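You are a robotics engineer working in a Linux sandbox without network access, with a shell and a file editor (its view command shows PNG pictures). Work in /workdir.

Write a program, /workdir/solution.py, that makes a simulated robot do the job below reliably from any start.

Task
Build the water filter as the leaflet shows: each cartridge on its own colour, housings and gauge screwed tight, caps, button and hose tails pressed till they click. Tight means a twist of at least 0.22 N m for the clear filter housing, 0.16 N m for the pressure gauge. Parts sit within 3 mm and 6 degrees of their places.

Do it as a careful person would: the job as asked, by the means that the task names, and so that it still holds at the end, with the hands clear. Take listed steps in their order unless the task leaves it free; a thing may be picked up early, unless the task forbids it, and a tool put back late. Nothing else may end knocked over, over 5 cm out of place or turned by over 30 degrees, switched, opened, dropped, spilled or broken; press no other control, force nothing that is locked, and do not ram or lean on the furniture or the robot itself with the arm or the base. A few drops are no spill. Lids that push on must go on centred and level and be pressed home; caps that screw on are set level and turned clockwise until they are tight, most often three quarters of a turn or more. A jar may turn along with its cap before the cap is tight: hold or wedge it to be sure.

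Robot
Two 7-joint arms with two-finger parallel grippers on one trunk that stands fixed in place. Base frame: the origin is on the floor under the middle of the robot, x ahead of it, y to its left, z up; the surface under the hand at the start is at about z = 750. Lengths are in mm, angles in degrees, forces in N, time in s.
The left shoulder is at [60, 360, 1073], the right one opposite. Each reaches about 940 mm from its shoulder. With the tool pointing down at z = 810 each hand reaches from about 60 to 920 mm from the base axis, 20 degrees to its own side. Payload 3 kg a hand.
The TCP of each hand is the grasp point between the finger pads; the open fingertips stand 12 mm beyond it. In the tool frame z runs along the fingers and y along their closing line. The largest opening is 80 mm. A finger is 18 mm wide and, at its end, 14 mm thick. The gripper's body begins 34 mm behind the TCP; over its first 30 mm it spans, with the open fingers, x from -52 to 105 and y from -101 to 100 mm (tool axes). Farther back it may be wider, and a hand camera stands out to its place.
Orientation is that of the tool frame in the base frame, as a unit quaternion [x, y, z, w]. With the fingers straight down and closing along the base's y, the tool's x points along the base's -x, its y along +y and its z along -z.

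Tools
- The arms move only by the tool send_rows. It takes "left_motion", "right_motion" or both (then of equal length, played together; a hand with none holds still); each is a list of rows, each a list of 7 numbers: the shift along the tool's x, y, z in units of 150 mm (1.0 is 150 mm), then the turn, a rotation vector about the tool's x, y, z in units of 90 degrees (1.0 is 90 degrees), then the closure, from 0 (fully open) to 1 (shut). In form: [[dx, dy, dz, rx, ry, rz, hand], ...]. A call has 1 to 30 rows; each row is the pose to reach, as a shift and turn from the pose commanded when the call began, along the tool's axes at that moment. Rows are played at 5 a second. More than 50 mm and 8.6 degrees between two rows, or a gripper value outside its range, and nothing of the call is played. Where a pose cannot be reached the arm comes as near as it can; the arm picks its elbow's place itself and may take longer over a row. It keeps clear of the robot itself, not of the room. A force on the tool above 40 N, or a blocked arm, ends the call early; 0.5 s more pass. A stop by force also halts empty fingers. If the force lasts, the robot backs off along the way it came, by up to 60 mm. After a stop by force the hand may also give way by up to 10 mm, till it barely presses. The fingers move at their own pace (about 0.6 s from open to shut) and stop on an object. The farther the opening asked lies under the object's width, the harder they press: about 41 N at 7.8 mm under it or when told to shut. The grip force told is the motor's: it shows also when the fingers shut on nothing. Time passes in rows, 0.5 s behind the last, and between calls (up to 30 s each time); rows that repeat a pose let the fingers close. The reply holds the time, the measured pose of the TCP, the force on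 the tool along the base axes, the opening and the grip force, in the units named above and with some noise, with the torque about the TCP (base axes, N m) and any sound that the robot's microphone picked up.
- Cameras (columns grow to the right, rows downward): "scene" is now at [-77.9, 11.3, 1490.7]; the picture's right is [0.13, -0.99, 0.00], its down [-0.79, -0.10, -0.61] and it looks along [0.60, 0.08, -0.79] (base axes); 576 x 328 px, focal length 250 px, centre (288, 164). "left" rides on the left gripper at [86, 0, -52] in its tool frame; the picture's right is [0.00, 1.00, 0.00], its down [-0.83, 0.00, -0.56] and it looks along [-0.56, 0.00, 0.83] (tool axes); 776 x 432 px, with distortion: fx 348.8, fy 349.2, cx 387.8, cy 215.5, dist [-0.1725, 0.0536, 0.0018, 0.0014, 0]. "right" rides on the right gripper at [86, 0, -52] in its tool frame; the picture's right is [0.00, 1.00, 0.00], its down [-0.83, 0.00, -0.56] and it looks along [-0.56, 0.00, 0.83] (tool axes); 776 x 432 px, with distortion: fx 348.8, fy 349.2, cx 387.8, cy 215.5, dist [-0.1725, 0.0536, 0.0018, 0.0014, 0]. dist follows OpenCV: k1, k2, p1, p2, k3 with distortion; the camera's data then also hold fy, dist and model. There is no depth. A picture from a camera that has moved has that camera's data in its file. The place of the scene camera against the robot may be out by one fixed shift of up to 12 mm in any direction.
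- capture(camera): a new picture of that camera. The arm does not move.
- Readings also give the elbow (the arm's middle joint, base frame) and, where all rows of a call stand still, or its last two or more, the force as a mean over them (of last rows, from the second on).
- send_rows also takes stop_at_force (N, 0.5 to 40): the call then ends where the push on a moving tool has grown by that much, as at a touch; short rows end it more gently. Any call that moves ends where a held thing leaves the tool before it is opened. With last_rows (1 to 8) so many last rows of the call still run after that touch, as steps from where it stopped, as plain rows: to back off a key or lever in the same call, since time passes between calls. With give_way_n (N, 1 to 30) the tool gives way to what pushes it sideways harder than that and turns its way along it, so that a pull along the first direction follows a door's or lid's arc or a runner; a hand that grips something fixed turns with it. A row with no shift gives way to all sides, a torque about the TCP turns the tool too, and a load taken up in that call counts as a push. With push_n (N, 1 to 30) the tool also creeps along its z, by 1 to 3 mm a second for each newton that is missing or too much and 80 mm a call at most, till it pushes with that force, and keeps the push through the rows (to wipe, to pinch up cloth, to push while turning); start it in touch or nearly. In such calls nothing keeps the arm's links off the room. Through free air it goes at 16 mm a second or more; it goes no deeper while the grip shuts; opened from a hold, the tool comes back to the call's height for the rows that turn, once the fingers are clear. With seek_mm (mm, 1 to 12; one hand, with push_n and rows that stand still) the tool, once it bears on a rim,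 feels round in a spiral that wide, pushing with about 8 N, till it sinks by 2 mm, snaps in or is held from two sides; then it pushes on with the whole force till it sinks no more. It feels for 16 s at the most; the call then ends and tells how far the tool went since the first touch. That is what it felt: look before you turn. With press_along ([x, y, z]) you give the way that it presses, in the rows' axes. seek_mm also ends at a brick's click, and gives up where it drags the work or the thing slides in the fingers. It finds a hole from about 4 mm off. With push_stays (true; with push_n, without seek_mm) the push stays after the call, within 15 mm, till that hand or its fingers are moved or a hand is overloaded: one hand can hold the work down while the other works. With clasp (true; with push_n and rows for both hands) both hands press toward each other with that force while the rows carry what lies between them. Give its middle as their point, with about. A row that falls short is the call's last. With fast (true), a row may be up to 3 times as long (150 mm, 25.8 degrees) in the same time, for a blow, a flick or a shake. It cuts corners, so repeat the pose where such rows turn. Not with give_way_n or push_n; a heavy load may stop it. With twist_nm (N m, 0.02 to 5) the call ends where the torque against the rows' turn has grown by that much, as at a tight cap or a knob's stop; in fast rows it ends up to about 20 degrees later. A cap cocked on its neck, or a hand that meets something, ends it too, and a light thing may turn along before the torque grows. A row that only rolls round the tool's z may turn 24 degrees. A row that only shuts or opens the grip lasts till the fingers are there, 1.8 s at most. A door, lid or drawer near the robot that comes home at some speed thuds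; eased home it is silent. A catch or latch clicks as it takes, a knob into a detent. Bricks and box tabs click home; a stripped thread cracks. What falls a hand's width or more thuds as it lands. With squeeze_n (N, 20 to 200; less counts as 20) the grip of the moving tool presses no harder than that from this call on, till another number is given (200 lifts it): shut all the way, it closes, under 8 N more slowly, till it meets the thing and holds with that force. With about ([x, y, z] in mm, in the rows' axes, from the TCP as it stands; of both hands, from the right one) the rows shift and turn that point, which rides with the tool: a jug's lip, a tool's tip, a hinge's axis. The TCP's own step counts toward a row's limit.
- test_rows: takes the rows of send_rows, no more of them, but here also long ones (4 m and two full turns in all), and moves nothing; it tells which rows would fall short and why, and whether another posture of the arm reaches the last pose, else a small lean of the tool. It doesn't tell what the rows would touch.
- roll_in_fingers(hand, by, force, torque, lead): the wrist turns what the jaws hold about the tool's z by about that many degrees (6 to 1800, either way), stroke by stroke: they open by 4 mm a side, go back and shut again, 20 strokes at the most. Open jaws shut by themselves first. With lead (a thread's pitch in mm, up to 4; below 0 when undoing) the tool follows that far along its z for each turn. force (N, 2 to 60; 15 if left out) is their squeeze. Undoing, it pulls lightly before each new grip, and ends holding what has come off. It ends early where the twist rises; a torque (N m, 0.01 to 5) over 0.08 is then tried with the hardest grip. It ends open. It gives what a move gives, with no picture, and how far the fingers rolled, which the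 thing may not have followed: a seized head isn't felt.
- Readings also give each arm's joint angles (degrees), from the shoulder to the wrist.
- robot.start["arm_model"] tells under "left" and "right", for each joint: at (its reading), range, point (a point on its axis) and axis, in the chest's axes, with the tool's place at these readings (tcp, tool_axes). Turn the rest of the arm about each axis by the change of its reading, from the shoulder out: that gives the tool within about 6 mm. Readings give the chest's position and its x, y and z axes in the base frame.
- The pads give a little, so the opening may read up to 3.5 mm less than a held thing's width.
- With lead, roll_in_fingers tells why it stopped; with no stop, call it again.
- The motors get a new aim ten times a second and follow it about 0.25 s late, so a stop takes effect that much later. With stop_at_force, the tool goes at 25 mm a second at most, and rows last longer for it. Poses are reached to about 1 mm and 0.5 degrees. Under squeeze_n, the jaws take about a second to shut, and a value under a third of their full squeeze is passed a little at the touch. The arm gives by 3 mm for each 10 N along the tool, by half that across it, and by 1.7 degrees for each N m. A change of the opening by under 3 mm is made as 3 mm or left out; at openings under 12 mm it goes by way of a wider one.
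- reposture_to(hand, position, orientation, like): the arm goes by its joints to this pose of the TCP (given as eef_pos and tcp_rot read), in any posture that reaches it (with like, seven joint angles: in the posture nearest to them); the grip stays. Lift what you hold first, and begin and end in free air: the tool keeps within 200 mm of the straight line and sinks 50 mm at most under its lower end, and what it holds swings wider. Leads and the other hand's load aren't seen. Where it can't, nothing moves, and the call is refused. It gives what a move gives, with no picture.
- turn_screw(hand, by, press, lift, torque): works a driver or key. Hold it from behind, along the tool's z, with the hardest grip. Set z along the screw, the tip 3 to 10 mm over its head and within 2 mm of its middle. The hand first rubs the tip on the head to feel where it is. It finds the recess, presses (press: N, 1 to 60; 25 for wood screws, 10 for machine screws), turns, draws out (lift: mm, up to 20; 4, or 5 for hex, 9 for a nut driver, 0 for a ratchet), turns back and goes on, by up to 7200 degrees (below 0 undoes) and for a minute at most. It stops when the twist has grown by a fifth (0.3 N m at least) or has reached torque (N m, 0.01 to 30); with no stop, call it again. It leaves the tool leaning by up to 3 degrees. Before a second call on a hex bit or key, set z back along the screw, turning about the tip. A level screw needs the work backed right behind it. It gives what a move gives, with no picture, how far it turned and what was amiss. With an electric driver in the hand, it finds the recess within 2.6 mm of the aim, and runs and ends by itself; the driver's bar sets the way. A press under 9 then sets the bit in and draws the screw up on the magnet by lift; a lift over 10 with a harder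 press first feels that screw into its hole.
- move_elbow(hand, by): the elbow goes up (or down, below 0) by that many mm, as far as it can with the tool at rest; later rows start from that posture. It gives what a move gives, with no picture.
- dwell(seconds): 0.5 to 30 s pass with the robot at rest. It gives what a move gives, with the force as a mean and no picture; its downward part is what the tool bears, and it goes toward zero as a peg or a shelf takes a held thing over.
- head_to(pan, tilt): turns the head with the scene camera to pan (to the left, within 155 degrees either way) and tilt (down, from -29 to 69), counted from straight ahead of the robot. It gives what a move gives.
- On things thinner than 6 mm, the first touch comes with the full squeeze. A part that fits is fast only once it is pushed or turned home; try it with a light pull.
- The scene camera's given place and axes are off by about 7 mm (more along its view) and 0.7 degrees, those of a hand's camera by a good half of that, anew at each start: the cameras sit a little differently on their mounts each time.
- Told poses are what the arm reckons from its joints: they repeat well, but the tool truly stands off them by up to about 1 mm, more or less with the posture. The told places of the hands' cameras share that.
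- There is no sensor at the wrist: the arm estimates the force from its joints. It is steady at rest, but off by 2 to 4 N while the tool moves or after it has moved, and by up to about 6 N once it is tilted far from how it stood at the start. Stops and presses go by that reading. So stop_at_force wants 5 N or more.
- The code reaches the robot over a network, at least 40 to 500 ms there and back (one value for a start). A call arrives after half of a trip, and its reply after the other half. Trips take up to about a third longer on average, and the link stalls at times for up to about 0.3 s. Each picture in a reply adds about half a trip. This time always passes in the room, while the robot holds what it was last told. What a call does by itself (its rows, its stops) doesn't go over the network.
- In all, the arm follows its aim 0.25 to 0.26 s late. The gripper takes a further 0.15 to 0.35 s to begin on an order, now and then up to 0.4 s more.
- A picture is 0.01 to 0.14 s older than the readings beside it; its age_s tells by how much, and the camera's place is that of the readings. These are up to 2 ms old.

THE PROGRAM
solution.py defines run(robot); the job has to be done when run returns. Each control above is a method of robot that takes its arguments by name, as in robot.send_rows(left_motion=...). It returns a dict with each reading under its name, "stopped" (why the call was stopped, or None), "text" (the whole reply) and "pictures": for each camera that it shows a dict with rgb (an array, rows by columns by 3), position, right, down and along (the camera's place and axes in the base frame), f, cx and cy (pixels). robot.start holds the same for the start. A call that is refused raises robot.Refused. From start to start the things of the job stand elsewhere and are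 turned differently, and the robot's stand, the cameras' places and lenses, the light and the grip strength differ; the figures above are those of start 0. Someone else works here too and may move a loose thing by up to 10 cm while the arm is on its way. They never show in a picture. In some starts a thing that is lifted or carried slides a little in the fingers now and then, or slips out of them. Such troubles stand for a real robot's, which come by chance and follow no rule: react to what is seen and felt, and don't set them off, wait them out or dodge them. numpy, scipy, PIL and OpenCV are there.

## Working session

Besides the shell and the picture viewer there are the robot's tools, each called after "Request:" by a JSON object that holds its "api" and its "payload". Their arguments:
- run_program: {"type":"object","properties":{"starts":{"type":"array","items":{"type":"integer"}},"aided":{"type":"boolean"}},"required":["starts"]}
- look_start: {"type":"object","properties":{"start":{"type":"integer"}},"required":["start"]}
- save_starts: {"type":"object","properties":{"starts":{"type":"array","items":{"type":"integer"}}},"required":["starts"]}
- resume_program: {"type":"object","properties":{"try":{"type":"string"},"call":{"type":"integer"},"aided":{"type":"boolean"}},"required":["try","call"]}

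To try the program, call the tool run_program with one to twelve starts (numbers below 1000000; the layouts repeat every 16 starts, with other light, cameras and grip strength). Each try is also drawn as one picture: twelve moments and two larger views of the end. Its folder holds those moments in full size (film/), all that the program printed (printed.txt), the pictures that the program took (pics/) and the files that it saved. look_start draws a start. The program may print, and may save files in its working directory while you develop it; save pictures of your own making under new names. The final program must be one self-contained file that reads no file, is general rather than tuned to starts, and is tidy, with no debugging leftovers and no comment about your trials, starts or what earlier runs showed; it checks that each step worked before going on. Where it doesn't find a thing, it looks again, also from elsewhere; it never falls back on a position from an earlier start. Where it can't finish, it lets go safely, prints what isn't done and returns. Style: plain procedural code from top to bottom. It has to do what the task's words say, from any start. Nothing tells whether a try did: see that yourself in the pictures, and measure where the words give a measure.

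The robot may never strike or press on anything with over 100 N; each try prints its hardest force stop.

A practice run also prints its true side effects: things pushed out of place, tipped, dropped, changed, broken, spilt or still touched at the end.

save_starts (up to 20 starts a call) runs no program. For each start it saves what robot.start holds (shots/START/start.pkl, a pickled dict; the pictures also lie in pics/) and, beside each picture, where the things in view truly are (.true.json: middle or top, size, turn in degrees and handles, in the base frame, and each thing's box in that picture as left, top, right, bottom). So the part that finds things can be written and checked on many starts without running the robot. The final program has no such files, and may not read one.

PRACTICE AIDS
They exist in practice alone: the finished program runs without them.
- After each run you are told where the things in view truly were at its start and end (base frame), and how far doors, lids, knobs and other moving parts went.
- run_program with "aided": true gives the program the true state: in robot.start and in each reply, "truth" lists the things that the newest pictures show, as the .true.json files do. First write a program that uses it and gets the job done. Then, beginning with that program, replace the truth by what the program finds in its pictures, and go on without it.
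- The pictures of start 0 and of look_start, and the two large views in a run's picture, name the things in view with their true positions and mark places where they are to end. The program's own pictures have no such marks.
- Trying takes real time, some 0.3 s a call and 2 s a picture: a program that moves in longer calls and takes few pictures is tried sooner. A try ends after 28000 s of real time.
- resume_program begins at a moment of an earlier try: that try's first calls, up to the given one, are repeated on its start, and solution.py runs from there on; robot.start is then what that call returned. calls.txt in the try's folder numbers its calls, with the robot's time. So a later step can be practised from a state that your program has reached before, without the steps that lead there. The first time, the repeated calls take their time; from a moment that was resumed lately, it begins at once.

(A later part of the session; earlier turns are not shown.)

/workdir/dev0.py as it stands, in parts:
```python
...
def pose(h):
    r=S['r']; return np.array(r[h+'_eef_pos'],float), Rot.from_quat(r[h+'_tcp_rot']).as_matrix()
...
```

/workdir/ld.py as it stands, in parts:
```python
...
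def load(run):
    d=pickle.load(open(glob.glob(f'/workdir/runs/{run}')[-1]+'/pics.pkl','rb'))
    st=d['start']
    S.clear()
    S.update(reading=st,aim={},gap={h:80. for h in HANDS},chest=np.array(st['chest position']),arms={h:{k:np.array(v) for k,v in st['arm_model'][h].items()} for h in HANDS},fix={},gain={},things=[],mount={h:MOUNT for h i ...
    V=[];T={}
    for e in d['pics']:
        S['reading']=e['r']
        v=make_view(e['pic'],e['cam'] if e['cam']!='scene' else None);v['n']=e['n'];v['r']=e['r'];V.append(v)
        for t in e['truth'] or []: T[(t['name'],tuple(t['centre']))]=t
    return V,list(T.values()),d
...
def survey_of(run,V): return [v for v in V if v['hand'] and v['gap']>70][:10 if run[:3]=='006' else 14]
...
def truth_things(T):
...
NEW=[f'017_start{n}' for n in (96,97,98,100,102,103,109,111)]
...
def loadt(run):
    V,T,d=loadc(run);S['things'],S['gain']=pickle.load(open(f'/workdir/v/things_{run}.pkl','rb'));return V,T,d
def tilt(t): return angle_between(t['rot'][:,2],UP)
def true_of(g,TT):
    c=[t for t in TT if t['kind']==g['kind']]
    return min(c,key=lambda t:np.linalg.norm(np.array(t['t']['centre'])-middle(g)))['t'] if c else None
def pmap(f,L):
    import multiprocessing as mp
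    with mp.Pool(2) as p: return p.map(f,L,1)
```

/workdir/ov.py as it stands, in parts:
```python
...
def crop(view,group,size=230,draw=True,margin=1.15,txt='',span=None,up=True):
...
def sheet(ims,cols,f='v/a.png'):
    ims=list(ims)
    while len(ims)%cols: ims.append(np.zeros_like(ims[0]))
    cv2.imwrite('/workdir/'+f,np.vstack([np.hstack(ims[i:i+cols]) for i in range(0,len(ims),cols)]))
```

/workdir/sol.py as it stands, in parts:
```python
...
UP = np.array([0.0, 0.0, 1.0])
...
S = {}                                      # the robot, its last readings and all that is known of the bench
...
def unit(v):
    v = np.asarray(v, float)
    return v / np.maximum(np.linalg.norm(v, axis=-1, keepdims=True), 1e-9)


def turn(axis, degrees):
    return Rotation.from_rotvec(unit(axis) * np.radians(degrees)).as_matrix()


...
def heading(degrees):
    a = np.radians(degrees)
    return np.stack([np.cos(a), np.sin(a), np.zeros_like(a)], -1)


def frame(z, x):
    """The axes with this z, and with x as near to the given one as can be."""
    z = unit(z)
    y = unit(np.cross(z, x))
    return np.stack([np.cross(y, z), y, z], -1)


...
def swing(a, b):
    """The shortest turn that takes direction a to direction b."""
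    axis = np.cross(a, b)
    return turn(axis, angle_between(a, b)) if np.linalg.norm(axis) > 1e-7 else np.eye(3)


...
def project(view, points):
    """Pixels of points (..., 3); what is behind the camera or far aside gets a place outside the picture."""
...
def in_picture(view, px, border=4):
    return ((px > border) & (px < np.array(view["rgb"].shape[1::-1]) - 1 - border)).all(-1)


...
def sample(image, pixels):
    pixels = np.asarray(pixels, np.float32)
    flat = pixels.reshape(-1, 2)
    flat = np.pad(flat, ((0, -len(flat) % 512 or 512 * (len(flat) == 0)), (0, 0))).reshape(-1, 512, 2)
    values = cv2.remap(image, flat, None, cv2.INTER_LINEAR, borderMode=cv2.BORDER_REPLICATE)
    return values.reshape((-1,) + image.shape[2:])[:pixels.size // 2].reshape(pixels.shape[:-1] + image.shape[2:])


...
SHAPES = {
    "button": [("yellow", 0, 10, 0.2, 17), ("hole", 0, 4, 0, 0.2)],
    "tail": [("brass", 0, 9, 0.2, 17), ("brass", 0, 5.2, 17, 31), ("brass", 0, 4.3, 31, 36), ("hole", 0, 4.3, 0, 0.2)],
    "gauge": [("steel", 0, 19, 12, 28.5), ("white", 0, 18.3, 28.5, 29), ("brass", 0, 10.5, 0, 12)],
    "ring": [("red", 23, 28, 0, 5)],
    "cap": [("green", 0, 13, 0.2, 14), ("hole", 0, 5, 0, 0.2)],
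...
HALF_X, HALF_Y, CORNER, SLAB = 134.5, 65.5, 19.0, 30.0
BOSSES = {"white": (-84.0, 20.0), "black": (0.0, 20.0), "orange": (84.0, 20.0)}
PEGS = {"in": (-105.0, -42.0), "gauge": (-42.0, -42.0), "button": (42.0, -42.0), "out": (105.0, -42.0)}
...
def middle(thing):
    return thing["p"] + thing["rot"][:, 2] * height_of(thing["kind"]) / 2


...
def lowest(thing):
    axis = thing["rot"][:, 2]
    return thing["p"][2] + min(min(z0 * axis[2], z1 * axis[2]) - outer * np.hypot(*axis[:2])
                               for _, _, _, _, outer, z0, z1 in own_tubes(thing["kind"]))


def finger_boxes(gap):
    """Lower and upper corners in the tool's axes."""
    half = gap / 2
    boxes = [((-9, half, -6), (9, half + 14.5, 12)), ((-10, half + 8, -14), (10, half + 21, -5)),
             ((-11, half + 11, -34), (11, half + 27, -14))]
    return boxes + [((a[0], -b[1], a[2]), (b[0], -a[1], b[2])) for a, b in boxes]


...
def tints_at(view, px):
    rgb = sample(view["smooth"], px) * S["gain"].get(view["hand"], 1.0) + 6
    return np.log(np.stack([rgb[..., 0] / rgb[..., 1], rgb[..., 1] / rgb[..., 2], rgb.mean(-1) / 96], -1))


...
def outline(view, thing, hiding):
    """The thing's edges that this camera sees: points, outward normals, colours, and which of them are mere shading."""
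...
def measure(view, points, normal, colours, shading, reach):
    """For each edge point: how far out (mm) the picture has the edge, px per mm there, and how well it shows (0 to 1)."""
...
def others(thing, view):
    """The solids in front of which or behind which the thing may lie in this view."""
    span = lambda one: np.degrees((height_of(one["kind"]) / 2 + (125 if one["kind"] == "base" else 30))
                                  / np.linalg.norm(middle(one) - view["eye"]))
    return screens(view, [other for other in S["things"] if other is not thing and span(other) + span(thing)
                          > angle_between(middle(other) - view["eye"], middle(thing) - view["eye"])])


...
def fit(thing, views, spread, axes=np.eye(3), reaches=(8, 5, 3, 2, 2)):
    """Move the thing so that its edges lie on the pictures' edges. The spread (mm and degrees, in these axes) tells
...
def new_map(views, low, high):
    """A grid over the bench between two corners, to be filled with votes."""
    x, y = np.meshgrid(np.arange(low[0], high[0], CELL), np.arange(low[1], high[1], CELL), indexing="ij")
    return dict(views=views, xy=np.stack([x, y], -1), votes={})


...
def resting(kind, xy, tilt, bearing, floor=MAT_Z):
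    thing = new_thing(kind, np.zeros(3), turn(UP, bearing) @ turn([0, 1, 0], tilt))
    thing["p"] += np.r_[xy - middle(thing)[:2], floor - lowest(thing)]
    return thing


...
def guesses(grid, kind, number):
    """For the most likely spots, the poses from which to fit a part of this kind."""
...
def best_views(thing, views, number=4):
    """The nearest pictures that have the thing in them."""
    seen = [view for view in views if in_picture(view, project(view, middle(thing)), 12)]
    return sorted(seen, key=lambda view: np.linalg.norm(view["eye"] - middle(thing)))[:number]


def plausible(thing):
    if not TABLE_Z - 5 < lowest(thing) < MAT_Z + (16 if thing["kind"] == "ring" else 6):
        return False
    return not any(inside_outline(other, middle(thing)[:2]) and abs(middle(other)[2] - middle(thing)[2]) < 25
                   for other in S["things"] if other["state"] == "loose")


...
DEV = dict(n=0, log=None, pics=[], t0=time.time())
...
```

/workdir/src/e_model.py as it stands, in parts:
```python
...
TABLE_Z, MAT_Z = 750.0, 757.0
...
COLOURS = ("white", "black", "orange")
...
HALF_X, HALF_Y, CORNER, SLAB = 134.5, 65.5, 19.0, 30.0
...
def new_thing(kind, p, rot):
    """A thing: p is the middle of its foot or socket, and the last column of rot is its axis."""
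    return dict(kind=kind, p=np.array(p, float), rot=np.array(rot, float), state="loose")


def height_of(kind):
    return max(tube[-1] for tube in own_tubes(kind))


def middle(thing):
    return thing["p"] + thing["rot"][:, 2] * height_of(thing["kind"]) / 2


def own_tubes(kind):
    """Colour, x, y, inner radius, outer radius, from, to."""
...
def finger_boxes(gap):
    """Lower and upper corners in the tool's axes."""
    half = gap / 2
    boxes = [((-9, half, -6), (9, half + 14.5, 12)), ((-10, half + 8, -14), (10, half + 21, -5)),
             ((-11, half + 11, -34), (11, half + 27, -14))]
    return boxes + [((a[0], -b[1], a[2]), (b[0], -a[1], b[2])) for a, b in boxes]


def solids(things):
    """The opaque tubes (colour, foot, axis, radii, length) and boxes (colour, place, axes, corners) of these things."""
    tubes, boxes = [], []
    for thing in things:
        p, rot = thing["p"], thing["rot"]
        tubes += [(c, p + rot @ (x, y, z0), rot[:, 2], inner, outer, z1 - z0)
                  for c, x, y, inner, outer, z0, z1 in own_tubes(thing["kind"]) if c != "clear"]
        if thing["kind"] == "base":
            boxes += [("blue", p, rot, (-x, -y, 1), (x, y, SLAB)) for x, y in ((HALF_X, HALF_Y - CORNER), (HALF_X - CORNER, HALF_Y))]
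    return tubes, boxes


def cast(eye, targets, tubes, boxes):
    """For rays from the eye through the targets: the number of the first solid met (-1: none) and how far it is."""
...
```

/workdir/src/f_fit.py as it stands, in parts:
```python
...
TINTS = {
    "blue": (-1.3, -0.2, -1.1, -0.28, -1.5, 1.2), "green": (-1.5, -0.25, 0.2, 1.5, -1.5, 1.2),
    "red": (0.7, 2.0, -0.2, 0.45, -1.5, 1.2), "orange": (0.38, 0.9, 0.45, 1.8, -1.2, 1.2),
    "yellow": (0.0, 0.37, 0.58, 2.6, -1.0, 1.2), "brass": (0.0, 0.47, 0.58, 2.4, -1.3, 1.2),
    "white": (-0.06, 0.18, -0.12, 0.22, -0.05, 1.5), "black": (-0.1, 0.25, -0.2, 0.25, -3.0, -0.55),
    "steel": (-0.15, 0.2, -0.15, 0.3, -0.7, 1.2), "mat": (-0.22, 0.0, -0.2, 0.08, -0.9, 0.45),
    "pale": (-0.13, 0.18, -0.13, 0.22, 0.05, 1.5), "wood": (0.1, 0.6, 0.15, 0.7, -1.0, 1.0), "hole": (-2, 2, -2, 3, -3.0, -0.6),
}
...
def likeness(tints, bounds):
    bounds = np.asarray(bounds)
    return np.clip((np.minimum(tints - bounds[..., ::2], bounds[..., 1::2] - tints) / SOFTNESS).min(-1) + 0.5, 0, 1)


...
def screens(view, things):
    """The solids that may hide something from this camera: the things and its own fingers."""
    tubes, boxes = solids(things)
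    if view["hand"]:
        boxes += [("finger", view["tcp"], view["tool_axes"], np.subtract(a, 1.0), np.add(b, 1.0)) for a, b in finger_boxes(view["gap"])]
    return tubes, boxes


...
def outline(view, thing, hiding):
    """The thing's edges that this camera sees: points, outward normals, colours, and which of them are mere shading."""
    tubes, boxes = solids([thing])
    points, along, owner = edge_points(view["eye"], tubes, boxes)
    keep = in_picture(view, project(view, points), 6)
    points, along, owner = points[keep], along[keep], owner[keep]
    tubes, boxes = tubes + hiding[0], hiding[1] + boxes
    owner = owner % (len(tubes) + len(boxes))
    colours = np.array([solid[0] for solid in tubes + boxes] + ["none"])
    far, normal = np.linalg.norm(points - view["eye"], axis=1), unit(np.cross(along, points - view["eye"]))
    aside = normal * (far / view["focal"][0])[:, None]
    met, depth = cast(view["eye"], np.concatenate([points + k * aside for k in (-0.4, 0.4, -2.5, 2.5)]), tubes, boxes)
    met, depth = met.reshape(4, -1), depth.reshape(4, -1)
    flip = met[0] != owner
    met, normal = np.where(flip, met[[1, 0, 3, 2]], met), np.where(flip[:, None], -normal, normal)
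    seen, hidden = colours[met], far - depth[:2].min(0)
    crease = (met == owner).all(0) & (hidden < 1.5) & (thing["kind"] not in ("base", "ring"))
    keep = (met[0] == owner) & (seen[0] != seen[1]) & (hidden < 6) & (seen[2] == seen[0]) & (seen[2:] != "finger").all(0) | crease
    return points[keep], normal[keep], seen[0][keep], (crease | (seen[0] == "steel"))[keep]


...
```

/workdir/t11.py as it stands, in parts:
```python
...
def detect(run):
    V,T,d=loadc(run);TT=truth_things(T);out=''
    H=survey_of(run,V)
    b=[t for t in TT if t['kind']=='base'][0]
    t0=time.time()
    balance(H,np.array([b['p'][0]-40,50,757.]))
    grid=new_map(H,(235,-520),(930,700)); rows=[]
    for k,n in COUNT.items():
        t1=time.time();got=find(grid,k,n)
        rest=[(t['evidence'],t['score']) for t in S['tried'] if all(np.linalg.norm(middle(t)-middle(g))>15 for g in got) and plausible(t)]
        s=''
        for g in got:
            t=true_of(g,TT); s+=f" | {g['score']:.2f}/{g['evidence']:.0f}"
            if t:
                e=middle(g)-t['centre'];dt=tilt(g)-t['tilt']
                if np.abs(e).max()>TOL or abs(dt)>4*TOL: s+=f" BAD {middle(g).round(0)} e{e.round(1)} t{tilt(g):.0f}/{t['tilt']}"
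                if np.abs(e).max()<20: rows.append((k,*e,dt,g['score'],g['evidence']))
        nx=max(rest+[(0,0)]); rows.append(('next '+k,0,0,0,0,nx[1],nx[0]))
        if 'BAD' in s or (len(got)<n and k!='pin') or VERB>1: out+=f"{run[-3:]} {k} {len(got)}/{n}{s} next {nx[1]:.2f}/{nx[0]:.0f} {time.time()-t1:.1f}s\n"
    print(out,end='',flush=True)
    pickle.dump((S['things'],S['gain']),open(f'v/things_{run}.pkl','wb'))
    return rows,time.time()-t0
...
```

```bash
cd /workdir; cat > t14.py <<'EOF'
from ld import *
ims=[]
for run,k,c in (('017_start100','housing',(327,614,777)),('017_start100','housing',(597,467,784)),('017_start102','housing',(853,370,777)),('017_start102','white',(565,217,810)),('017_start103','housing',(411,79,785)),('017_start109','housing',(310,286,784))):
    V,T,d=loadt(run);H=survey_of(run,V);c=np.array(c,float)
    print(run,k,c,'have',[middle(t).round(0).tolist() for t in S['things'] if t['kind']==k])
    order=list(dict(base=1,ring=3,cap=3,orange=1,black=1,housing=3,white=1,button=1,gauge=1,tail=2,pin=3))
    S['things']=[t for t in S['things'] if order.index(t['kind'])<order.index(k)]
    grid=new_map(H,(235,-520),(930,700))
    G=list(guesses(grid,k,8));print('  guesses',[middle(g[0])[:2].round(0).tolist() for g in G])
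    best=None
    for g in G:
        for t in g:
            if np.linalg.norm(middle(t)[:2]-c[:2])<40:
                m=middle(t).round(0);fit(t,best_views(t,H),(8,8,5,15,15,15),reaches=(9,7,5,3,2));print('   ',m,middle(t).round(0),round(t['score'],2),round(t['evidence']),plausible(t),round(lowest(t),1))
                if best is None or t['evidence']>best['evidence']: best=t
    t=best or resting(k,c[:2],0,0)
    if not best: t['p']=c-[0,0,76]
    vs=best_views(t,H); ims+=[crop(v,[t],draw=bool(best)) for v in (vs*4)[:4]]
sheet(ims,8)
EOF
python3 t14.py
```

```text
017_start100 housing [327. 614. 777.] have [[323.0, 218.0, 784.0], [718.0, -23.0, 776.0]]
  guesses [[325.0, 215.0], [592.0, 446.0], [613.0, 113.0], [613.0, 17.0], [709.0, -25.0], [340.0, 152.0], [658.0, 329.0], [625.0, 161.0]]
017_start100 housing [597. 467. 784.] have [[323.0, 218.0, 784.0], [718.0, -23.0, 776.0]]
  guesses [[325.0, 215.0], [592.0, 446.0], [613.0, 113.0], [613.0, 17.0], [709.0, -25.0], [340.0, 152.0], [658.0, 329.0], [625.0, 161.0]]
    [592. 446. 784.] [594. 455. 782.] 0.26 -9 True 753.5
    [592. 446. 784.] [591. 443. 782.] 0.18 -47 True 752.3
017_start102 housing [853. 370. 777.] have [[642.0, 266.0, 832.0], [854.0, 372.0, 777.0]]
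  guesses [[646.0, 266.0], [763.0, 44.0], [769.0, 143.0], [763.0, -10.0], [520.0, 158.0], [859.0, 377.0], [415.0, 71.0], [841.0, -97.0]]
    [859. 377. 784.] [854. 372. 777.] 0.49 54 True 748.3
    [856. 383. 784.] [856. 374. 777.] 0.25 -15 True 747.8
017_start102 white [565. 217. 810.] have []
  guesses [[511.0, 68.0], [841.0, 92.0], [811.0, -121.0], [928.0, 419.0], [823.0, -28.0], [568.0, 221.0], [844.0, 200.0], [826.0, 35.0]]
    [568. 221. 810.] [565. 218. 810.] 0.62 82 True 756.8
    [574. 224. 774.] [578. 226. 773.] 0.14 -38 True 754.3
    [574. 224. 774.] [572. 221. 777.] 0.08 -49 True 756.5
017_start103 housing [411.  79. 785.] have [[395.0, 392.0, 783.0], [641.0, 398.0, 777.0]]
  guesses [[643.0, 398.0], [394.0, 386.0], [859.0, -76.0], [763.0, -88.0], [766.0, 251.0], [730.0, -10.0], [850.0, 77.0], [400.0, 527.0]]
017_start109 housing [310. 286. 784.] have [[520.0, 207.0, 784.0], [346.0, 104.0, 784.0]]
  guesses [[343.0, 98.0], [481.0, 104.0], [274.0, 59.0], [514.0, 200.0], [607.0, -115.0], [418.0, 116.0], [538.0, 281.0], [919.0, -82.0]]
```

View /workdir/v/a.png

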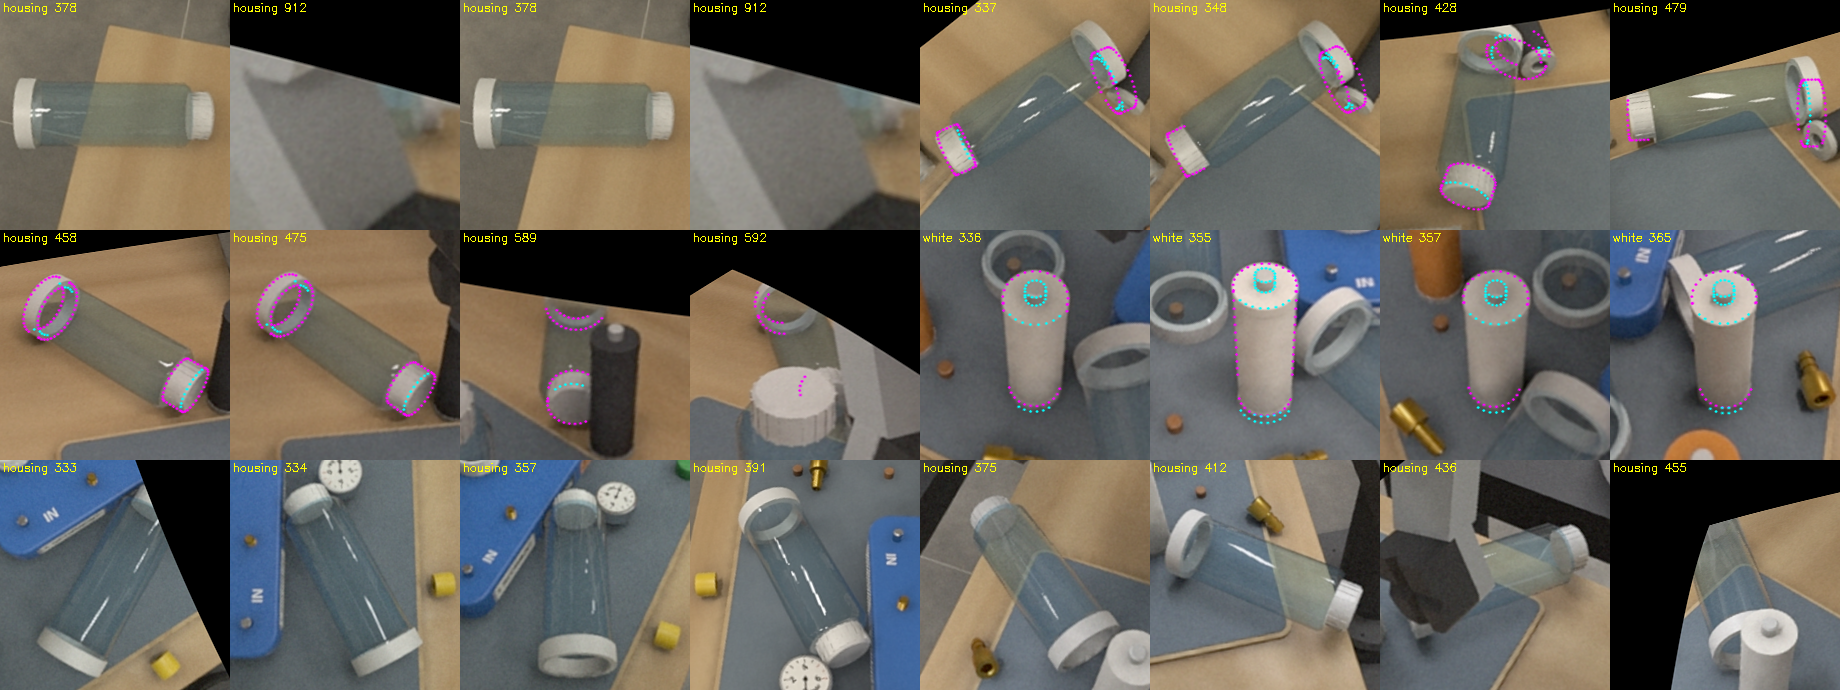

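```bash
cd /workdir; cat > t15.py <<'EOF'
from ld import *
A={'mat':[],'wood':[],'omat':[],'owood':[]}
for run in NEW:
    V,T,d=loadt(run);H=survey_of(run,V)
    for t in S['things']:
        if t['kind']=='housing' and t['score']>.4 and tilt(t)>60:
            a=t['rot'][:,2];s=np.cross(a,UP)
            for v in best_views(t,H):
                for off,nm in ((np.arange(-14,15,4),''),(np.r_[-44,-40,40,44],'o')):
                    P=(t['p']+np.arange(35,115,4)[:,None,None]*a+off[:,None]*s).reshape(-1,3);px=project(v,P);px=px[in_picture(v,px)]
                    f=tints_at(v,px); A[nm+'mat'].append(f[f[:,1]<.05]);A[nm+'wood'].append(f[f[:,1]>=.05])
for k in A:
    f=np.concatenate(A[k]);print(k,len(f),*[np.percentile(f[:,i],[5,15,50,85,95]) for i in range(3)])
# leaflet plane
for run in NEW:
    V,T,d=loadt(run);P=S['pts'];b=S['things'][0];P=P[(P[:,2]>775)&(P[:,0]>b['p'][0]+100)]
    rng=np.random.default_rng(0);best=[]
    for _ in range(300):
        a=P[rng.choice(len(P),3)];n=unit(np.cross(a[1]-a[0],a[2]-a[0]));m=np.abs((P-a[0])@n)<4
        if m.sum()>len(best) and .1<abs(n[2])<.8: best=P[m]
    c=best.mean(0);n=np.linalg.svd(best-c,full_matrices=False)[2][2];n*=np.sign(n[2]);R=frame(n,UP);L=(best-c)@R
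    print(run,len(P),len(best),n,'foot',c+R[:,0]*(750-c[2])/R[2,0]+R[:,1]*(L[:,1].max()+L[:,1].min())/2,'w',np.percentile(L[:,1],[0,1,99,100]),'z',best[:,2].max().round(),[t['centre'] for t in T if 'leaflet' in t['name']][:1],[t['size'] for t in T if 'leaflet' in t['name']][:1])
EOF
python3 t15.py
```

```text
mat 5760 [-0.23 -0.22 -0.18 -0.06 -0.02] [-0.15 -0.14 -0.12  0.02  0.04] [-0.24 -0.17 -0.06  0.08  0.5 ]
wood 4419 [-0.07 -0.07 -0.05 -0.02 -0.  ] [0.05 0.06 0.09 0.12 0.14] [-0.19 -0.11 -0.    0.14  0.24]
omat 2266 [-0.12 -0.12 -0.1  -0.08  0.01] [-0.12 -0.11 -0.09 -0.06  0.01] [-0.37 -0.21 -0.02  0.15  0.31]
owood 2688 [0.1  0.17 0.2  0.23 0.24] [0.14 0.26 0.32 0.36 0.38] [-0.14  0.    0.19  0.37  0.49]
017_start96 778 752 [-0.85  0.14  0.5 ] foot [694.8  184.76 750.  ] w [-206.83 -169.91  188.38  190.02] z 938.0 [] []
017_start97 341 319 [-0.84 -0.19  0.5 ] foot [825.18 -25.27 750.  ] w [-205.05 -198.85  185.56  187.29] z 914.0 [] []
017_start98 439 407 [-0.87  0.04  0.5 ] foot [724.28  20.27 750.  ] w [-191.09 -182.06  207.13  214.67] z 946.0 [] []
017_start100 596 566 [-0.87  0.    0.5 ] foot [690.59 110.76 750.  ] w [-227.85 -225.25  170.11  175.36] z 949.0 [] []
017_start102 230 214 [-0.86  0.08  0.5 ] foot [845.7   38.12 750.  ] w [-232.8  -220.86  162.3   163.88] z 910.0 [[944.0, 28.0, 883.0]] [[420.0, 193.0, 265.0]]
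017_start103 528 505 [-0.84 -0.2   0.5 ] foot [ 761.54 -102.81  750.  ] w [-554.21 -256.6   138.91  146.45] z 941.0 [] []
017_start109 919 904 [-0.86 -0.11  0.5 ] foot [678.99 -52.52 750.  ] w [-221.61 -194.76  175.48  183.1 ] z 949.0 [[778.0, -43.0, 883.0]] [[420.0, 193.0, 265.0]]
017_start111 444 423 [-0.85 -0.16  0.5 ] foot [725.31 -15.54 750.  ] w [-232.89 -219.56  163.76  168.  ] z 936.0 [] []
```

```bash
cd /workdir; python3 - <<'EOF'
s=open('src/f_fit.py').read()
s=s.replace('''    seen, hidden = colours[met], far - depth[:2].min(0)
    crease = (met == owner).all(0) & (hidden < 1.5) & (thing["kind"] not in ("base", "ring"))
    keep = (met[0] == owner) & (seen[0] != seen[1]) & (hidden < 6) & (seen[2] == seen[0]) & (seen[2:] != "finger").all(0) | crease
''','''    seen, hidden = colours[met], far - np.where(flip, depth[[1, 0]], depth[:2])
    crease = (met == owner).all(0) & (hidden < 1.5).all(0) & (thing["kind"] not in ("base", "ring"))
    keep = (met[0] == owner) & (seen[0] != seen[1]) & (hidden[1] < 3) & (seen[2] == seen[0]) & (seen[3] != "finger") | crease
''')
s=s.replace('''    "pale": (''','''    "clear": (-0.32, -0.15, -0.22, 0.0, -0.6, 0.5), "olive": (-0.14, 0.03, 0.03, 0.2, -0.5, 0.5),
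    "pale": (''')
s=s.replace('''    tubes, boxes = solids(things)
    if view["hand"]:
        boxes += [("finger", view["tcp"], view["tool_axes"], np.subtract(a, 1.0), np.add(b, 1.0)) for a, b in finger_boxes(view["gap"])]
    return tubes, boxes''','''    tubes, boxes = solids(things)
    return tubes, boxes + [("finger", view["tcp"], view["tool_axes"], np.subtract(low, 1.0), np.add(high, 1.0))
                           for low, high in finger_boxes(view["gap"])]''')
open('src/f_fit.py','w').write(s)
EOF
cat > src/g_find.py <<'EOF'


# ---------------------------------------------------------------- finding things

CELL = 3.0
LEVELS = np.array([761.0, 771.0, 783.0, 840.0, 897.0])
# The ways a thing can rest: the tilt of its axis and the number of headings to try.
RESTS = {"base": [(0, 72)], "ring": [(0, 1)], "pin": [(0, 1)], "cap": [(0, 1), (90, 6)], "button": [(0, 1), (90, 6)],
         "tail": [(100, 18), (0, 1)], "gauge": [(0, 1), (57, 12), (90, 12)], "housing": [(90, 60), (0, 1)],
         **{colour: [(0, 1), (90, 36)] for colour in COLOURS}}


def cells(low, high):
    """A grid over the bench between two corners."""
    return np.stack(np.meshgrid(np.arange(low[0], high[0], CELL), np.arange(low[1], high[1], CELL), indexing="ij"), -1)


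def at_level(xy, z):
    return np.concatenate([xy, np.full(np.shape(xy)[:-1] + (1,), z)], -1)


def covered(view):
    """Where the picture shows the fingers, the leaflet or a known thing."""
    mask = np.zeros(view["rgb"].shape[:2], np.uint8)
    tubes, boxes = screens(view, S["things"])
    shapes = [p + np.stack(np.meshgrid(*np.linspace(low, high, 5).T), -1).reshape(-1, 3) @ rot.T
              for _, p, rot, low, high in boxes + S["leaflet"]]
    for _, foot, axis, _, outer, length in tubes:
        rim = foot + outer * heading(np.arange(0, 360, 30)) @ frame(axis, [0.6, 0.7, 0.1]).T
        shapes.append(np.concatenate([rim, rim + axis * length]))
    for points in shapes:
        px = project(view, points)
        if in_picture(view, px, -60).any():
            cv2.fillConvexPoly(mask, cv2.convexHull(px[in_picture(view, px, -200)].astype(np.int32)), 1)
    return mask


def votes(views, xy, colour, level):
    """For each cell, how well the pictures agree that this colour is there at this height."""
    total, count = np.zeros((2,) + xy.shape[:2], np.float32)
    for view in views:
        px = project(view, at_level(xy, level))
        seen = in_picture(view, px) & (sample(covered(view), px) == 0)
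        tints = tints_at(view, px[seen])
        total[seen] += likeness(tints, TINTS[colour]) + (likeness(tints, TINTS["olive"]) if colour == "clear" else 0)
        count[seen] += 1
    return total / np.maximum(count, min(len(views), 2))


def resting(kind, xy, tilt, bearing):
    thing = new_thing(kind, np.zeros(3), turn(UP, bearing) @ turn([0, 1, 0], tilt))
    thing["p"] += np.r_[xy - middle(thing)[:2], MAT_Z + 7 * (kind == "ring") - lowest(thing)]
    return thing


def stencils(thing):
    """The thing's colours as seen from above, each with its level, as kernels: above 0 inside, below 0 round about."""
    lying_housing = thing["kind"] == "housing" and thing["rot"][2, 2] < 0.5
    tubes, boxes = solids([thing], lying_housing)
    half = int((165 if boxes else height_of(thing["kind"]) / 2 + 40) / CELL) * CELL
    grid = cells((-half, -half), (half + 1, half + 1))
    met, far = cast(np.array([0.1, 0.1, 2e4]), at_level(grid, MAT_Z).reshape(-1, 3), tubes, boxes)
    met, top = met.reshape(len(grid), -1), 2e4 - far.reshape(len(grid), -1)
    colours = np.array([solid[0] for solid in tubes + boxes] + ["none"])[met]
    for colour in set(colours.ravel()) - {"none", "steel", "hole"}:
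        inside = (colours == colour).astype(np.uint8)
        grown = [cv2.dilate(inside, cv2.getStructuringElement(cv2.MORPH_ELLIPSE, (k, k))) for k in (3, 9)]
        band, z = grown[1] - grown[0], np.median(top[inside > 0]) - (22 if lying_housing else 7)
        if inside.sum() > 4:
            yield colour, LEVELS[np.abs(LEVELS - z).argmin()], inside / inside.sum() - band / band.sum()


def guesses(views, xy, kind):
    """Spot by spot, the likeliest first: the poses from which to fit a thing of this kind."""
    maps, poses, scores = {}, [], []
    for tilt, number in RESTS[kind]:
        kernels = list(stencils(resting(kind, np.zeros(2), tilt, 0)))
        maps.update({key[:2]: votes(views, xy, *key[:2]) for key in kernels if key[:2] not in maps})
        for bearing in np.arange(number) * 360 / number:
            size = len(kernels[0][2])
            spin = cv2.getRotationMatrix2D((size // 2, size // 2), bearing, 1)
            shares = [cv2.filter2D(maps[colour, level], -1, cv2.warpAffine(kernel, spin, (size, size)))
                      for colour, level, kernel in kernels]
            scores.append((np.mean(shares, 0) + np.min(shares, 0)) / 2)
            poses.append((tilt, bearing))
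    scores = np.array(scores)
    best = scores.max(0)
    while best.max() > 0.06:
        apart = np.linalg.norm(xy - xy.reshape(-1, 2)[best.argmax()], axis=-1)
        local, spots, starts = scores[:, apart < 10], xy[apart < 10], []
        for tilt, number in RESTS[kind]:
            own = [k for k, pose in enumerate(poses) if pose[0] == tilt]
            first, ways = int(local[own].max(1).argmax()), 2 if number > 12 else 6
            starts += [resting(kind, spots[local[k].argmax()], *poses[k])
                       for k in {own[(first + number * i // ways) % number] for i in range(ways)} if local[k].max() > 0.4 * local.max()]
        yield starts
        best[apart < 18] = -1


def best_views(thing, views):
    """The nearest pictures that have the thing in them."""
    seen = [view for view in views if in_picture(view, project(view, middle(thing)), 12)
            and np.linalg.norm(view["eye"] - middle(thing)) < 650]
    return sorted(seen, key=lambda view: np.linalg.norm(view["eye"] - middle(thing)))[:4]


def inside(thing, point):
    local = (point - middle(thing)) @ thing["rot"]
    if thing["kind"] == "base":
        return abs(local[0]) < HALF_X and abs(local[1]) < HALF_Y and local[2] < 0
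    return np.hypot(*local[:2]) < radius_of(thing["kind"]) and abs(local[2]) < height_of(thing["kind"]) / 2 + 2


def plausible(thing):
    """Whether a thing could rest like this: not in the air, not in the bench, and not inside another."""
    if not TABLE_Z - 5 < lowest(thing) < MAT_Z + (16 if thing["kind"] == "ring" else 6):
        return False
    return not any(inside(other, middle(thing)) or inside(thing, middle(other)) for other in S["things"] if other["kind"] != "pin")


def find(views, xy, kind, wanted):
    """Note up to so many more things of this kind that these pictures show over this grid, the clearest first."""
    spread, tried = (10, 10, 3, 1, 1, 5) if kind == "base" else (8, 8, 5, 15, 15, 15), []
    for _, starts in zip(range(3 * wanted + 3), guesses(views, xy, kind) if wanted else ()):
        tried += [fit(thing, best_views(thing, views), spread, reaches=(9, 7, 5, 3, 2))
                  for thing in starts if len(best_views(thing, views)) > 1]
    S["tried"] = tried  #DEV
    taken = []
    for thing in sorted(tried, key=lambda thing: -thing["evidence"]):
        if len(taken) < wanted and thing["evidence"] > 3 and thing["score"] > 0.33 and plausible(thing):
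            taken.append(thing)
            S["things"].append(thing)
    return taken


def find_leaflet(points):
    """The leaflet on its stand, as the leaning plane on which most of the raised features lie."""
    points, best, dice = points[points[:, 2] > 815], [], np.random.default_rng(0)
    for _ in range(300 * (len(points) > 30)):
        a, b, c = dice.choice(points, 3)
        normal = unit(np.cross(b - a, c - a))
        on = points[np.abs((points - a) @ normal) < 4]
        best = on if len(on) > len(best) and 0.3 < abs(normal[2]) < 0.7 else best
    if len(best) > 25:
        centre = best.mean(0)
        normal = np.linalg.svd(best - centre, full_matrices=False)[2][2]
        axes = frame(normal * np.sign(normal[2]), UP)
        left, right = np.percentile((best - centre) @ axes[:, 1], [2, 98])
        foot, across = (TABLE_Z - centre[2]) / axes[2, 0], (left + right) / 2
        S["leaflet"] = [("leaflet", centre, axes, (foot, across - 235, -5), (foot + 310, across + 235, 8))]
EOF
python3 - <<'EOF'
s=open('/workdir/src/e_model.py').read()
s=s.replace('''def solids(things):
    """The opaque tubes''','''def solids(things, clear_too=False):
    """The tubes''').replace('if c != "clear"]','if clear_too or c != "clear"]')
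s=s.replace('''def middle(thing):''','''def radius_of(kind):
    return max(tube[4] for tube in own_tubes(kind))


def middle(thing):''')
open('/workdir/src/e_model.py','w').write(s)
s=open('/workdir/ld.py').read()
s=s.replace("things=[],","things=[],leaflet=[],").replace("pickle.load(open(f'/workdir/v/things_{run}.pkl','rb'));return","pickle.load(open(f'/workdir/v/things_{run}.pkl','rb'));find_leaflet(S['pts']);return")
open('/workdir/ld.py','w').write(s)
s=open('/workdir/t11.py').read()
s=s.replace("grid=new_map(H,(235,-520),(930,700));","grid=cells((235,-520),(930,700));find_leaflet(S['pts']);").replace("find(grid,k,n)","find(H,grid,k,n)").replace("if np.abs(e).max()>TOL or abs(dt)>4*TOL:","if (np.abs(e).max()>TOL or abs(dt)>4*TOL) and not (k=='housing' and g['score']>.38 and np.abs(e).max()>90):")
open('/workdir/t11.py','w').write(s)
EOF
timeout 575 python3 t11.py 1 4 new old
```

```text
t98 cap 3/3 | 0.81/80 | 0.69/57 BAD [336. -21. 760.] e[ 0.3 -0.2 -3.3] t18/35 | 0.62/49 next 0.00/0 6.5s
102 gauge 1/1 | 0.62/36 BAD [532.  52. 768.] e[-0.4 -0.1 -4. ] t6/0 next 0.51/25 4.5s
109 housing 2/3 | 0.60/152 | 0.54/99 next 0.00/0 5.4s
t52 housing 2/3 | 0.55/118 | 0.36/37 BAD [323. 220. 786.] e[-1.5  0.9  4.6] t98/99 next 0.00/0 4.8s
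t52 white 1/1 | 0.57/73 BAD [497. 541. 766.] e[ 0.3 -5.8 -0. ] t90/90 next 0.00/0 2.3s
t56 cap 3/3 | 0.83/92 | 0.66/65 | 0.67/48 BAD [ 342. -152.  760.] e[ 1.5 -0.2 -3.3] t10/33 next 0.00/0 9.0s
t56 housing 2/3 | 0.61/120 | 0.57/112 next 0.00/0 5.3s
t58 black 0/1 next 0.00/0 2.2s
t58 white 1/1 | 0.63/91 BAD [528. 480. 766.] e[ 0.1 -6.1 -0.5] t90/90 next 0.31/3 2.9s
t60 black 0/1 next 0.00/0 1.8s
t61 cap 3/3 | 0.75/77 BAD [ 611. -250.  753.] e[ 0.9 -0.1 -4.1] t3/0 | 0.59/53 | 0.47/37 next 0.00/0 7.6s
t61 gauge 1/1 | 0.64/35 BAD [ 412. -228.  766.] e[-0.2  0.6 -5.5] t2/0 next 0.46/11 5.2s
time 44.10391102234522
base 24 med [  0.26  -0.     0.61   1.71   0.65 428.53] mad [0.64 0.68 1.09 0.49] min [  0.57 322.6 ] next [0 0]
ring 72 med [ -0.18  -0.27   0.57   7.02   0.76 145.53] mad [0.62 0.56 0.77 1.25] min [ 0.65 60.38] next [0 0]
cap 72 med [ 0.14 -0.07 -1.11  3.03  0.69 65.39] mad [0.73 0.57 0.94 1.7 ] min [ 0.45 25.8 ] next [0 0]
orange 24 med [ -0.07   0.04   0.1    0.19   0.83 164.46] mad [0.67 0.7  0.55 0.11] min [  0.67 107.27] next [0 0]
black 22 med [ -0.16   0.27  -0.23   0.39   0.79 158.11] mad [0.77 0.88 0.5  0.21] min [  0.69 106.67] next [0 0]
housing 53 med [-0.47  0.1   0.49  0.44  0.5  87.19] mad [0.84 0.76 0.74 1.33] min [ 0.35 24.13] next [0 0]
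white 24 med [-0.   -0.23  0.05  0.36  0.65 98.14] mad [0.92 1.16 0.65 0.23] min [ 0.4 62.8] next [ 0.32 12.68]
button 24 med [-0.    0.36 -0.92  2.9   0.74 65.92] mad [0.89 0.58 0.59 1.26] min [ 0.5  30.18] next [ 0.54 29.11]
gauge 24 med [-0.36 -0.46 -1.27  2.82  0.6  35.19] mad [0.31 0.78 1.57 2.16] min [0.34 9.97] next [ 0.51 24.84]
tail 48 med [ 0.12  0.2  -0.7  -1.73  0.56 53.69] mad [0.55 0.81 0.97 2.74] min [ 0.43 19.68] next [ 0.47 23.19]
```

```bash
cd /workdir; cat > t16.py <<'EOF'
# regression of rim radii / heights from edge residuals
from ld import *
import collections
def gather(run):
    V,T,d=loadt(run);TT=truth_things(T);H=[v for v in V if v['hand']];rows=[]
    for g in S['things']:
        t=true_of(g,TT);vs=best_views(g,H);k=g['kind']
        near=[v for v in vs if np.linalg.norm(v['eye']-middle(g))<(300 if k!='base' else 420)]
        if len(near)<2: continue
        if k=='base': near=[v for v in H if in_picture(v,project(v,middle(g)),12) and np.linalg.norm(v['eye']-middle(g))<420]
        flat=k=='pin' or t and t['tilt']<1 and np.linalg.norm(middle(g)-t['centre'])<9
        if flat:
            m=middle(g);g['rot']=swing(g['rot'][:,2],UP)@g['rot'];g['p']=np.r_[m[:2],769.3 if k=='ring' else 757 if k=='pin' or t['centre'][2]-height_of(k)/2>753.5 else 750]
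        sp=(2,2,.4,.2,.2,2) if flat else (2,2,2,5,5,5)
        fit(g,near,sp,reaches=(4,3,2))
        for v in near:
            P,N,C,sh=outline(v,g,others(g,v))
            if not len(P): continue
            o,sc,w=measure(v,P,N,C,sh,2.5);L=(P-g['p'])@g['rot'];NL=N@g['rot'];J=np.hstack([N,np.radians(np.cross(P-middle(g),N))])
            for i in range(len(P)):
                x,y,z=L[i];co={}
                if k=='base':
                    sites={**BOSSES,**PEGS};nm=min(sites,key=lambda s:np.hypot(x-sites[s][0],y-sites[s][1]))
                    if C[i]=='blue':
                        zz='top' if z>20 else 'bot' if z<3 else 'side'
                        if abs(abs(x)-HALF_X)<.01: co[f'hx {zz}']=NL[i,0]*np.sign(x)
                        elif abs(abs(y)-HALF_Y)<.01: co[f'hy {zz}']=NL[i,1]*np.sign(y)
                        else: co[f'corner {zz}']=NL[i,:2]@unit([x-np.sign(x)*(HALF_X-CORNER),y-np.sign(y)*(HALF_Y-CORNER)])
                        if zz!='side': co['z '+zz]=NL[i,2]
                        rows.append((k,(run,id(g)),sp,J[i]*sc[i],{a:b*sc[i] for a,b in co.items()},o[i]*sc[i],w[i]));continue
                    x-=sites[nm][0];y-=sites[nm][1];co[nm+' x']=NL[i,0];co[nm+' y']=NL[i,1]
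                r=np.hypot(x,y);rim=any(abs(z-e)<.01 for tb in own_tubes(k) for e in tb[5:])
                key=f"r{r:.1f} "+(f"z{z:.1f}" if rim else 'side')+('s' if sh[i] else '')
                co[key+' dr']=NL[i,:2]@unit([x,y])
                if rim: co[key+' dz']=NL[i,2]
                rows.append((k,(run,id(g)),sp,J[i]*sc[i],{a:b*sc[i] for a,b in co.items()},o[i]*sc[i],w[i]))
    return rows
R=sum(pmap(gather,NEW),[])
for k in sys.argv[1:] or list(SHAPES)+['base']:
    rows=[r for r in R if r[0]==k]
    if not rows: continue
    inst={r[1]:r[2] for r in rows};ii=list(inst);keys=sorted({a for r in rows for a in r[4]});n=6*len(ii)
    A=np.zeros((len(rows),n+len(keys)));b=np.array([r[5] for r in rows]);w0=np.array([r[6] for r in rows])
    for j,r in enumerate(rows):
        A[j,6*ii.index(r[1]):][:6]=r[3]
        for a,c in r[4].items(): A[j,n+keys.index(a)]=c
    pr=np.r_[np.concatenate([inst[i] for i in ii]),[1.5]*len(keys)]**-2.;x=np.zeros(A.shape[1])
    for _ in range(8):
        w=w0/(1+((b-A@x)/1.)**2)**2;Hh=A.T@(A*w[:,None])+np.diag(pr);x=np.linalg.solve(Hh,A.T@(w*b))
    sd=np.sqrt(np.diag(np.linalg.inv(Hh)))[n:];e=np.abs(b-A@x)
    print(k,len(ii),'res',np.median(e).round(2),'; '.join(f"{a} {v:+.1f}"+(f"({np.mean(w0[A[:,n+j]!=0]):.1f})" if a[-1] in 'rx' else '') for j,(a,v,s) in enumerate(zip(keys,x[n:],sd)) if s<.6))
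EOF
python3 - <<'EOF'
s=open('/workdir/src/g_find.py').read()
s=s.replace("in boxes + S[\"leaflet\"]]","in boxes]").replace("shows the fingers, the leaflet or a known","shows the fingers or a known")
s=s.replace('''    best = scores.max(0)
''','''    best = scores.max(0)
    for _, p, rot, low, high in S["leaflet"]:
        local = (at_level(xy, MAT_Z) - p) @ rot
        best[(local[..., 2] < high[2] + 15) & (local[..., 1] > low[1] + 20) & (local[..., 1] < high[1] - 20)] = -1
''')
open('/workdir/src/g_find.py','w').write(s)
EOF
timeout 570 python3 t16.py
```

```text
button 7 res 0.29 r10.0 side dr -0.3(0.9); r10.0 z0.2 dr -0.2(0.8); r10.0 z0.2 dz +0.3; r10.0 z17.0 dr -0.4(0.9); r10.0 z17.0 dz -0.6; r10.0 z17.0s dr -0.7(0.7); r10.0 z17.0s dz -0.4
tail 16 res 0.39 r4.3 side dr +0.3(0.8); r4.3 z0.2 dr -0.2(0.6); r4.3 z0.2 dz +1.0; r4.3 z36.0 dr -0.4(0.8); r4.3 z36.0 dz +0.1; r5.2 side dr -0.6(0.8); r5.2 z31.0 dr -0.2(0.7); r5.2 z31.0 dz +0.5; r9.0 side dr -0.4(0.7); r9.0 z0.2 dr -0.2(0.7); r9.0 z0.2 dz +0.0; r9.0 z0.2s dr +0.1(0.5); r9.0 z0.2s dz -0.2; r9.0 z17.0 dr -0.8(0.5); r9.0 z17.0 dz -0.9
gauge 7 res 0.68 r18.3 z29.0 dr -0.1(0.8); r18.3 z29.0 dz -0.9; r19.0 sides dr -1.0(0.4); r19.0 z12.0s dr -0.5(0.3); r19.0 z12.0s dz +1.0
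ring 18 res 0.28 r23.0 z-0.0 dr +0.4(0.7); r23.0 z-0.0 dz +1.3; r23.0 z0.0 dr +0.5(0.6); r23.0 z0.0 dz +0.5; r23.0 z5.0 dr -0.1(0.9); r23.0 z5.0 dz -0.0; r28.0 side dr -0.5(1.0); r28.0 z-0.0 dr -0.6(1.0); r28.0 z-0.0 dz +1.3; r28.0 z0.0 dr -0.7(1.0); r28.0 z0.0 dz +1.3; r28.0 z5.0 dr -0.5(1.0); r28.0 z5.0 dz -0.1
cap 19 res 0.24 r13.0 side dr -0.4(0.7); r13.0 z0.2 dr -0.4(0.8); r13.0 z0.2 dz -0.4; r13.0 z14.0 dr -0.5(0.8); r13.0 z14.0 dz -0.7; r13.0 z14.0s dr -0.9(0.7); r13.0 z14.0s dz -0.7
housing 18 res 0.41 r18.5 side dr +0.1(0.6); r18.5 z136.0 dr -0.0(0.5); r18.5 z136.0 dz -0.4; r18.5 z136.0s dr -0.5(0.2); r18.5 z136.0s dz -0.0; r18.5 z152.0 dr -0.8(0.7); r18.5 z152.0 dz -0.2; r18.5 z152.0s dr +0.1(0.4); r18.5 z152.0s dz -0.9; r22.5 z-0.0 dr +0.8(0.4); r22.5 z-0.0 dz +0.8; r22.5 z-0.0s dr +0.0(0.3); r22.5 z-0.0s dz +1.4; r22.5 z0.0 dr +0.7(0.5); r22.5 z0.0 dz +0.9; r22.5 z0.0s dr +0.3(0.3); r22.5 z0.0s dz +1.3; r22.5 z12.0 dr -0.0(0.7); r22.5 z12.0 dz +1.4; r22.5 z12.0s dr +0.2(0.2); r22.5 z12.0s dz +1.2; r27.0 side dr +1.0(0.7); r27.0 z-0.0 dr +0.9(0.7); r27.0 z-0.0 dz +0.7; r27.0 z-0.0s dr +0.8(0.5); r27.0 z-0.0s dz +0.4; r27.0 z0.0 dr +1.0(0.7); r27.0 z0.0 dz +0.7; r27.0 z0.0s dr +0.8(0.5); r27.0 z0.0s dz +0.4; r27.0 z12.0 dr +0.9(0.6); r27.0 z12.0 dz +1.5; r27.0 z12.0s dr +0.8(0.5); r27.0 z12.0s dz +1.5
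pin 18 res 0.43 r4.5 side dr -0.2(0.8); r4.5 z-0.0 dr -0.3(0.7); r4.5 z-0.0 dz -0.2; r4.5 z0.0 dr -0.3(0.7); r4.5 z0.0 dz -0.1; r4.5 z8.0 dr -0.0(0.8); r4.5 z8.0 dz +0.3; r4.5 z8.0s dr -0.3(0.6); r4.5 z8.0s dz -1.1
white 8 res 0.37 r16.0 side dr +0.0(0.8); r16.0 z7.0 dr +0.4(0.6); r16.0 z7.0 dz -0.5; r16.0 z99.0 dr +0.5(0.8); r16.0 z99.0 dz -0.2; r16.0 z99.0s dr +0.3(0.5); r16.0 z99.0s dz -0.4; r16.5 sides dr +0.1(0.4); r16.5 z-0.0s dr -0.7(0.4); r16.5 z-0.0s dz +0.1; r16.5 z0.0s dr -0.4(0.4); r16.5 z0.0s dz +0.7; r16.5 z7.0s dr +0.3(0.4); r16.5 z7.0s dz -0.0; r5.0 sides dr -0.2(0.3); r5.0 z106.0s dr -0.0(0.3); r5.0 z106.0s dz -0.2; r5.0 z99.0s dr -0.2(0.5); r5.0 z99.0s dz -0.4
black 5 res 0.24 r16.0 side dr -0.1(0.8); r16.0 z7.0 dr -0.2(0.9); r16.0 z7.0 dz -0.1; r16.0 z99.0 dr +0.4(0.9); r16.0 z99.0 dz -0.3; r16.0 z99.0s dr +0.5(0.4); r16.0 z99.0s dz -0.1; r16.5 z-0.0s dr -0.4(0.5); r16.5 z0.0s dr -0.3(0.4); r5.0 sides dr -0.0(0.6); r5.0 z106.0s dr +0.1(0.6); r5.0 z106.0s dz -0.1; r5.0 z99.0s dr +0.0(0.6); r5.0 z99.0s dz -0.1
orange 7 res 0.32 r16.0 side dr +0.0(0.9); r16.0 z7.0 dr +0.0(0.9); r16.0 z7.0 dz +0.2; r16.0 z99.0 dr +0.5(0.9); r16.0 z99.0 dz -0.2; r16.0 z99.0s dr +0.3(0.5); r16.0 z99.0s dz -0.5; r16.5 z-0.0s dr -0.6(0.4); r16.5 z0.0s dr -0.6(0.4); r5.0 sides dr -0.2(0.5); r5.0 z106.0s dr -0.0(0.5); r5.0 z106.0s dz -0.2; r5.0 z99.0s dr -0.1(0.3); r5.0 z99.0s dz -0.3
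base 8 res 0.4 black x +0.0(0.8); black y +0.8; button x +0.3(0.4); button y -0.7; corner bot -0.7; corner side -0.4; corner top -0.5; gauge x -0.4(0.6); gauge y -0.9; hx bot -0.2; hx side +0.4; hx top -0.2; hy bot -0.4; hy side -0.0; hy top -0.0; in x -1.8(0.2); in y -0.7; orange x +0.9(0.9); orange y +0.8; out x +1.8(0.2); out y -0.5; r18.0 z46.0 dr +0.3(0.9); r18.0 z46.0 dz +0.2; r21.5 side dr +0.3(0.9); r21.5 z30.0 dr +0.1(0.9); r21.5 z30.0 dz +1.1; r21.5 z45.8 dr -0.0(0.9); r21.5 z45.8 dz -0.5; r3.7 side dr -0.4(0.7); r3.7 sides dr -0.4(0.2); r3.7 z30.0 dr -0.4(0.5); r3.7 z30.0 dz +0.1; r3.7 z30.0s dr -0.6(0.1); r3.7 z30.0s dz +0.1; r3.7 z40.0 dr -0.5(0.4); r3.7 z40.0 dz -0.8; r3.7 z40.0s dr -0.4(0.2); r3.7 z40.0s dz -0.4; r5.7 side dr +0.2(0.7); r5.7 z66.0 dr -0.3(0.7); r5.7 z66.0 dz -0.7; white x -0.9(0.9); white y +0.9; z bot +1.3; z top -1.1
```

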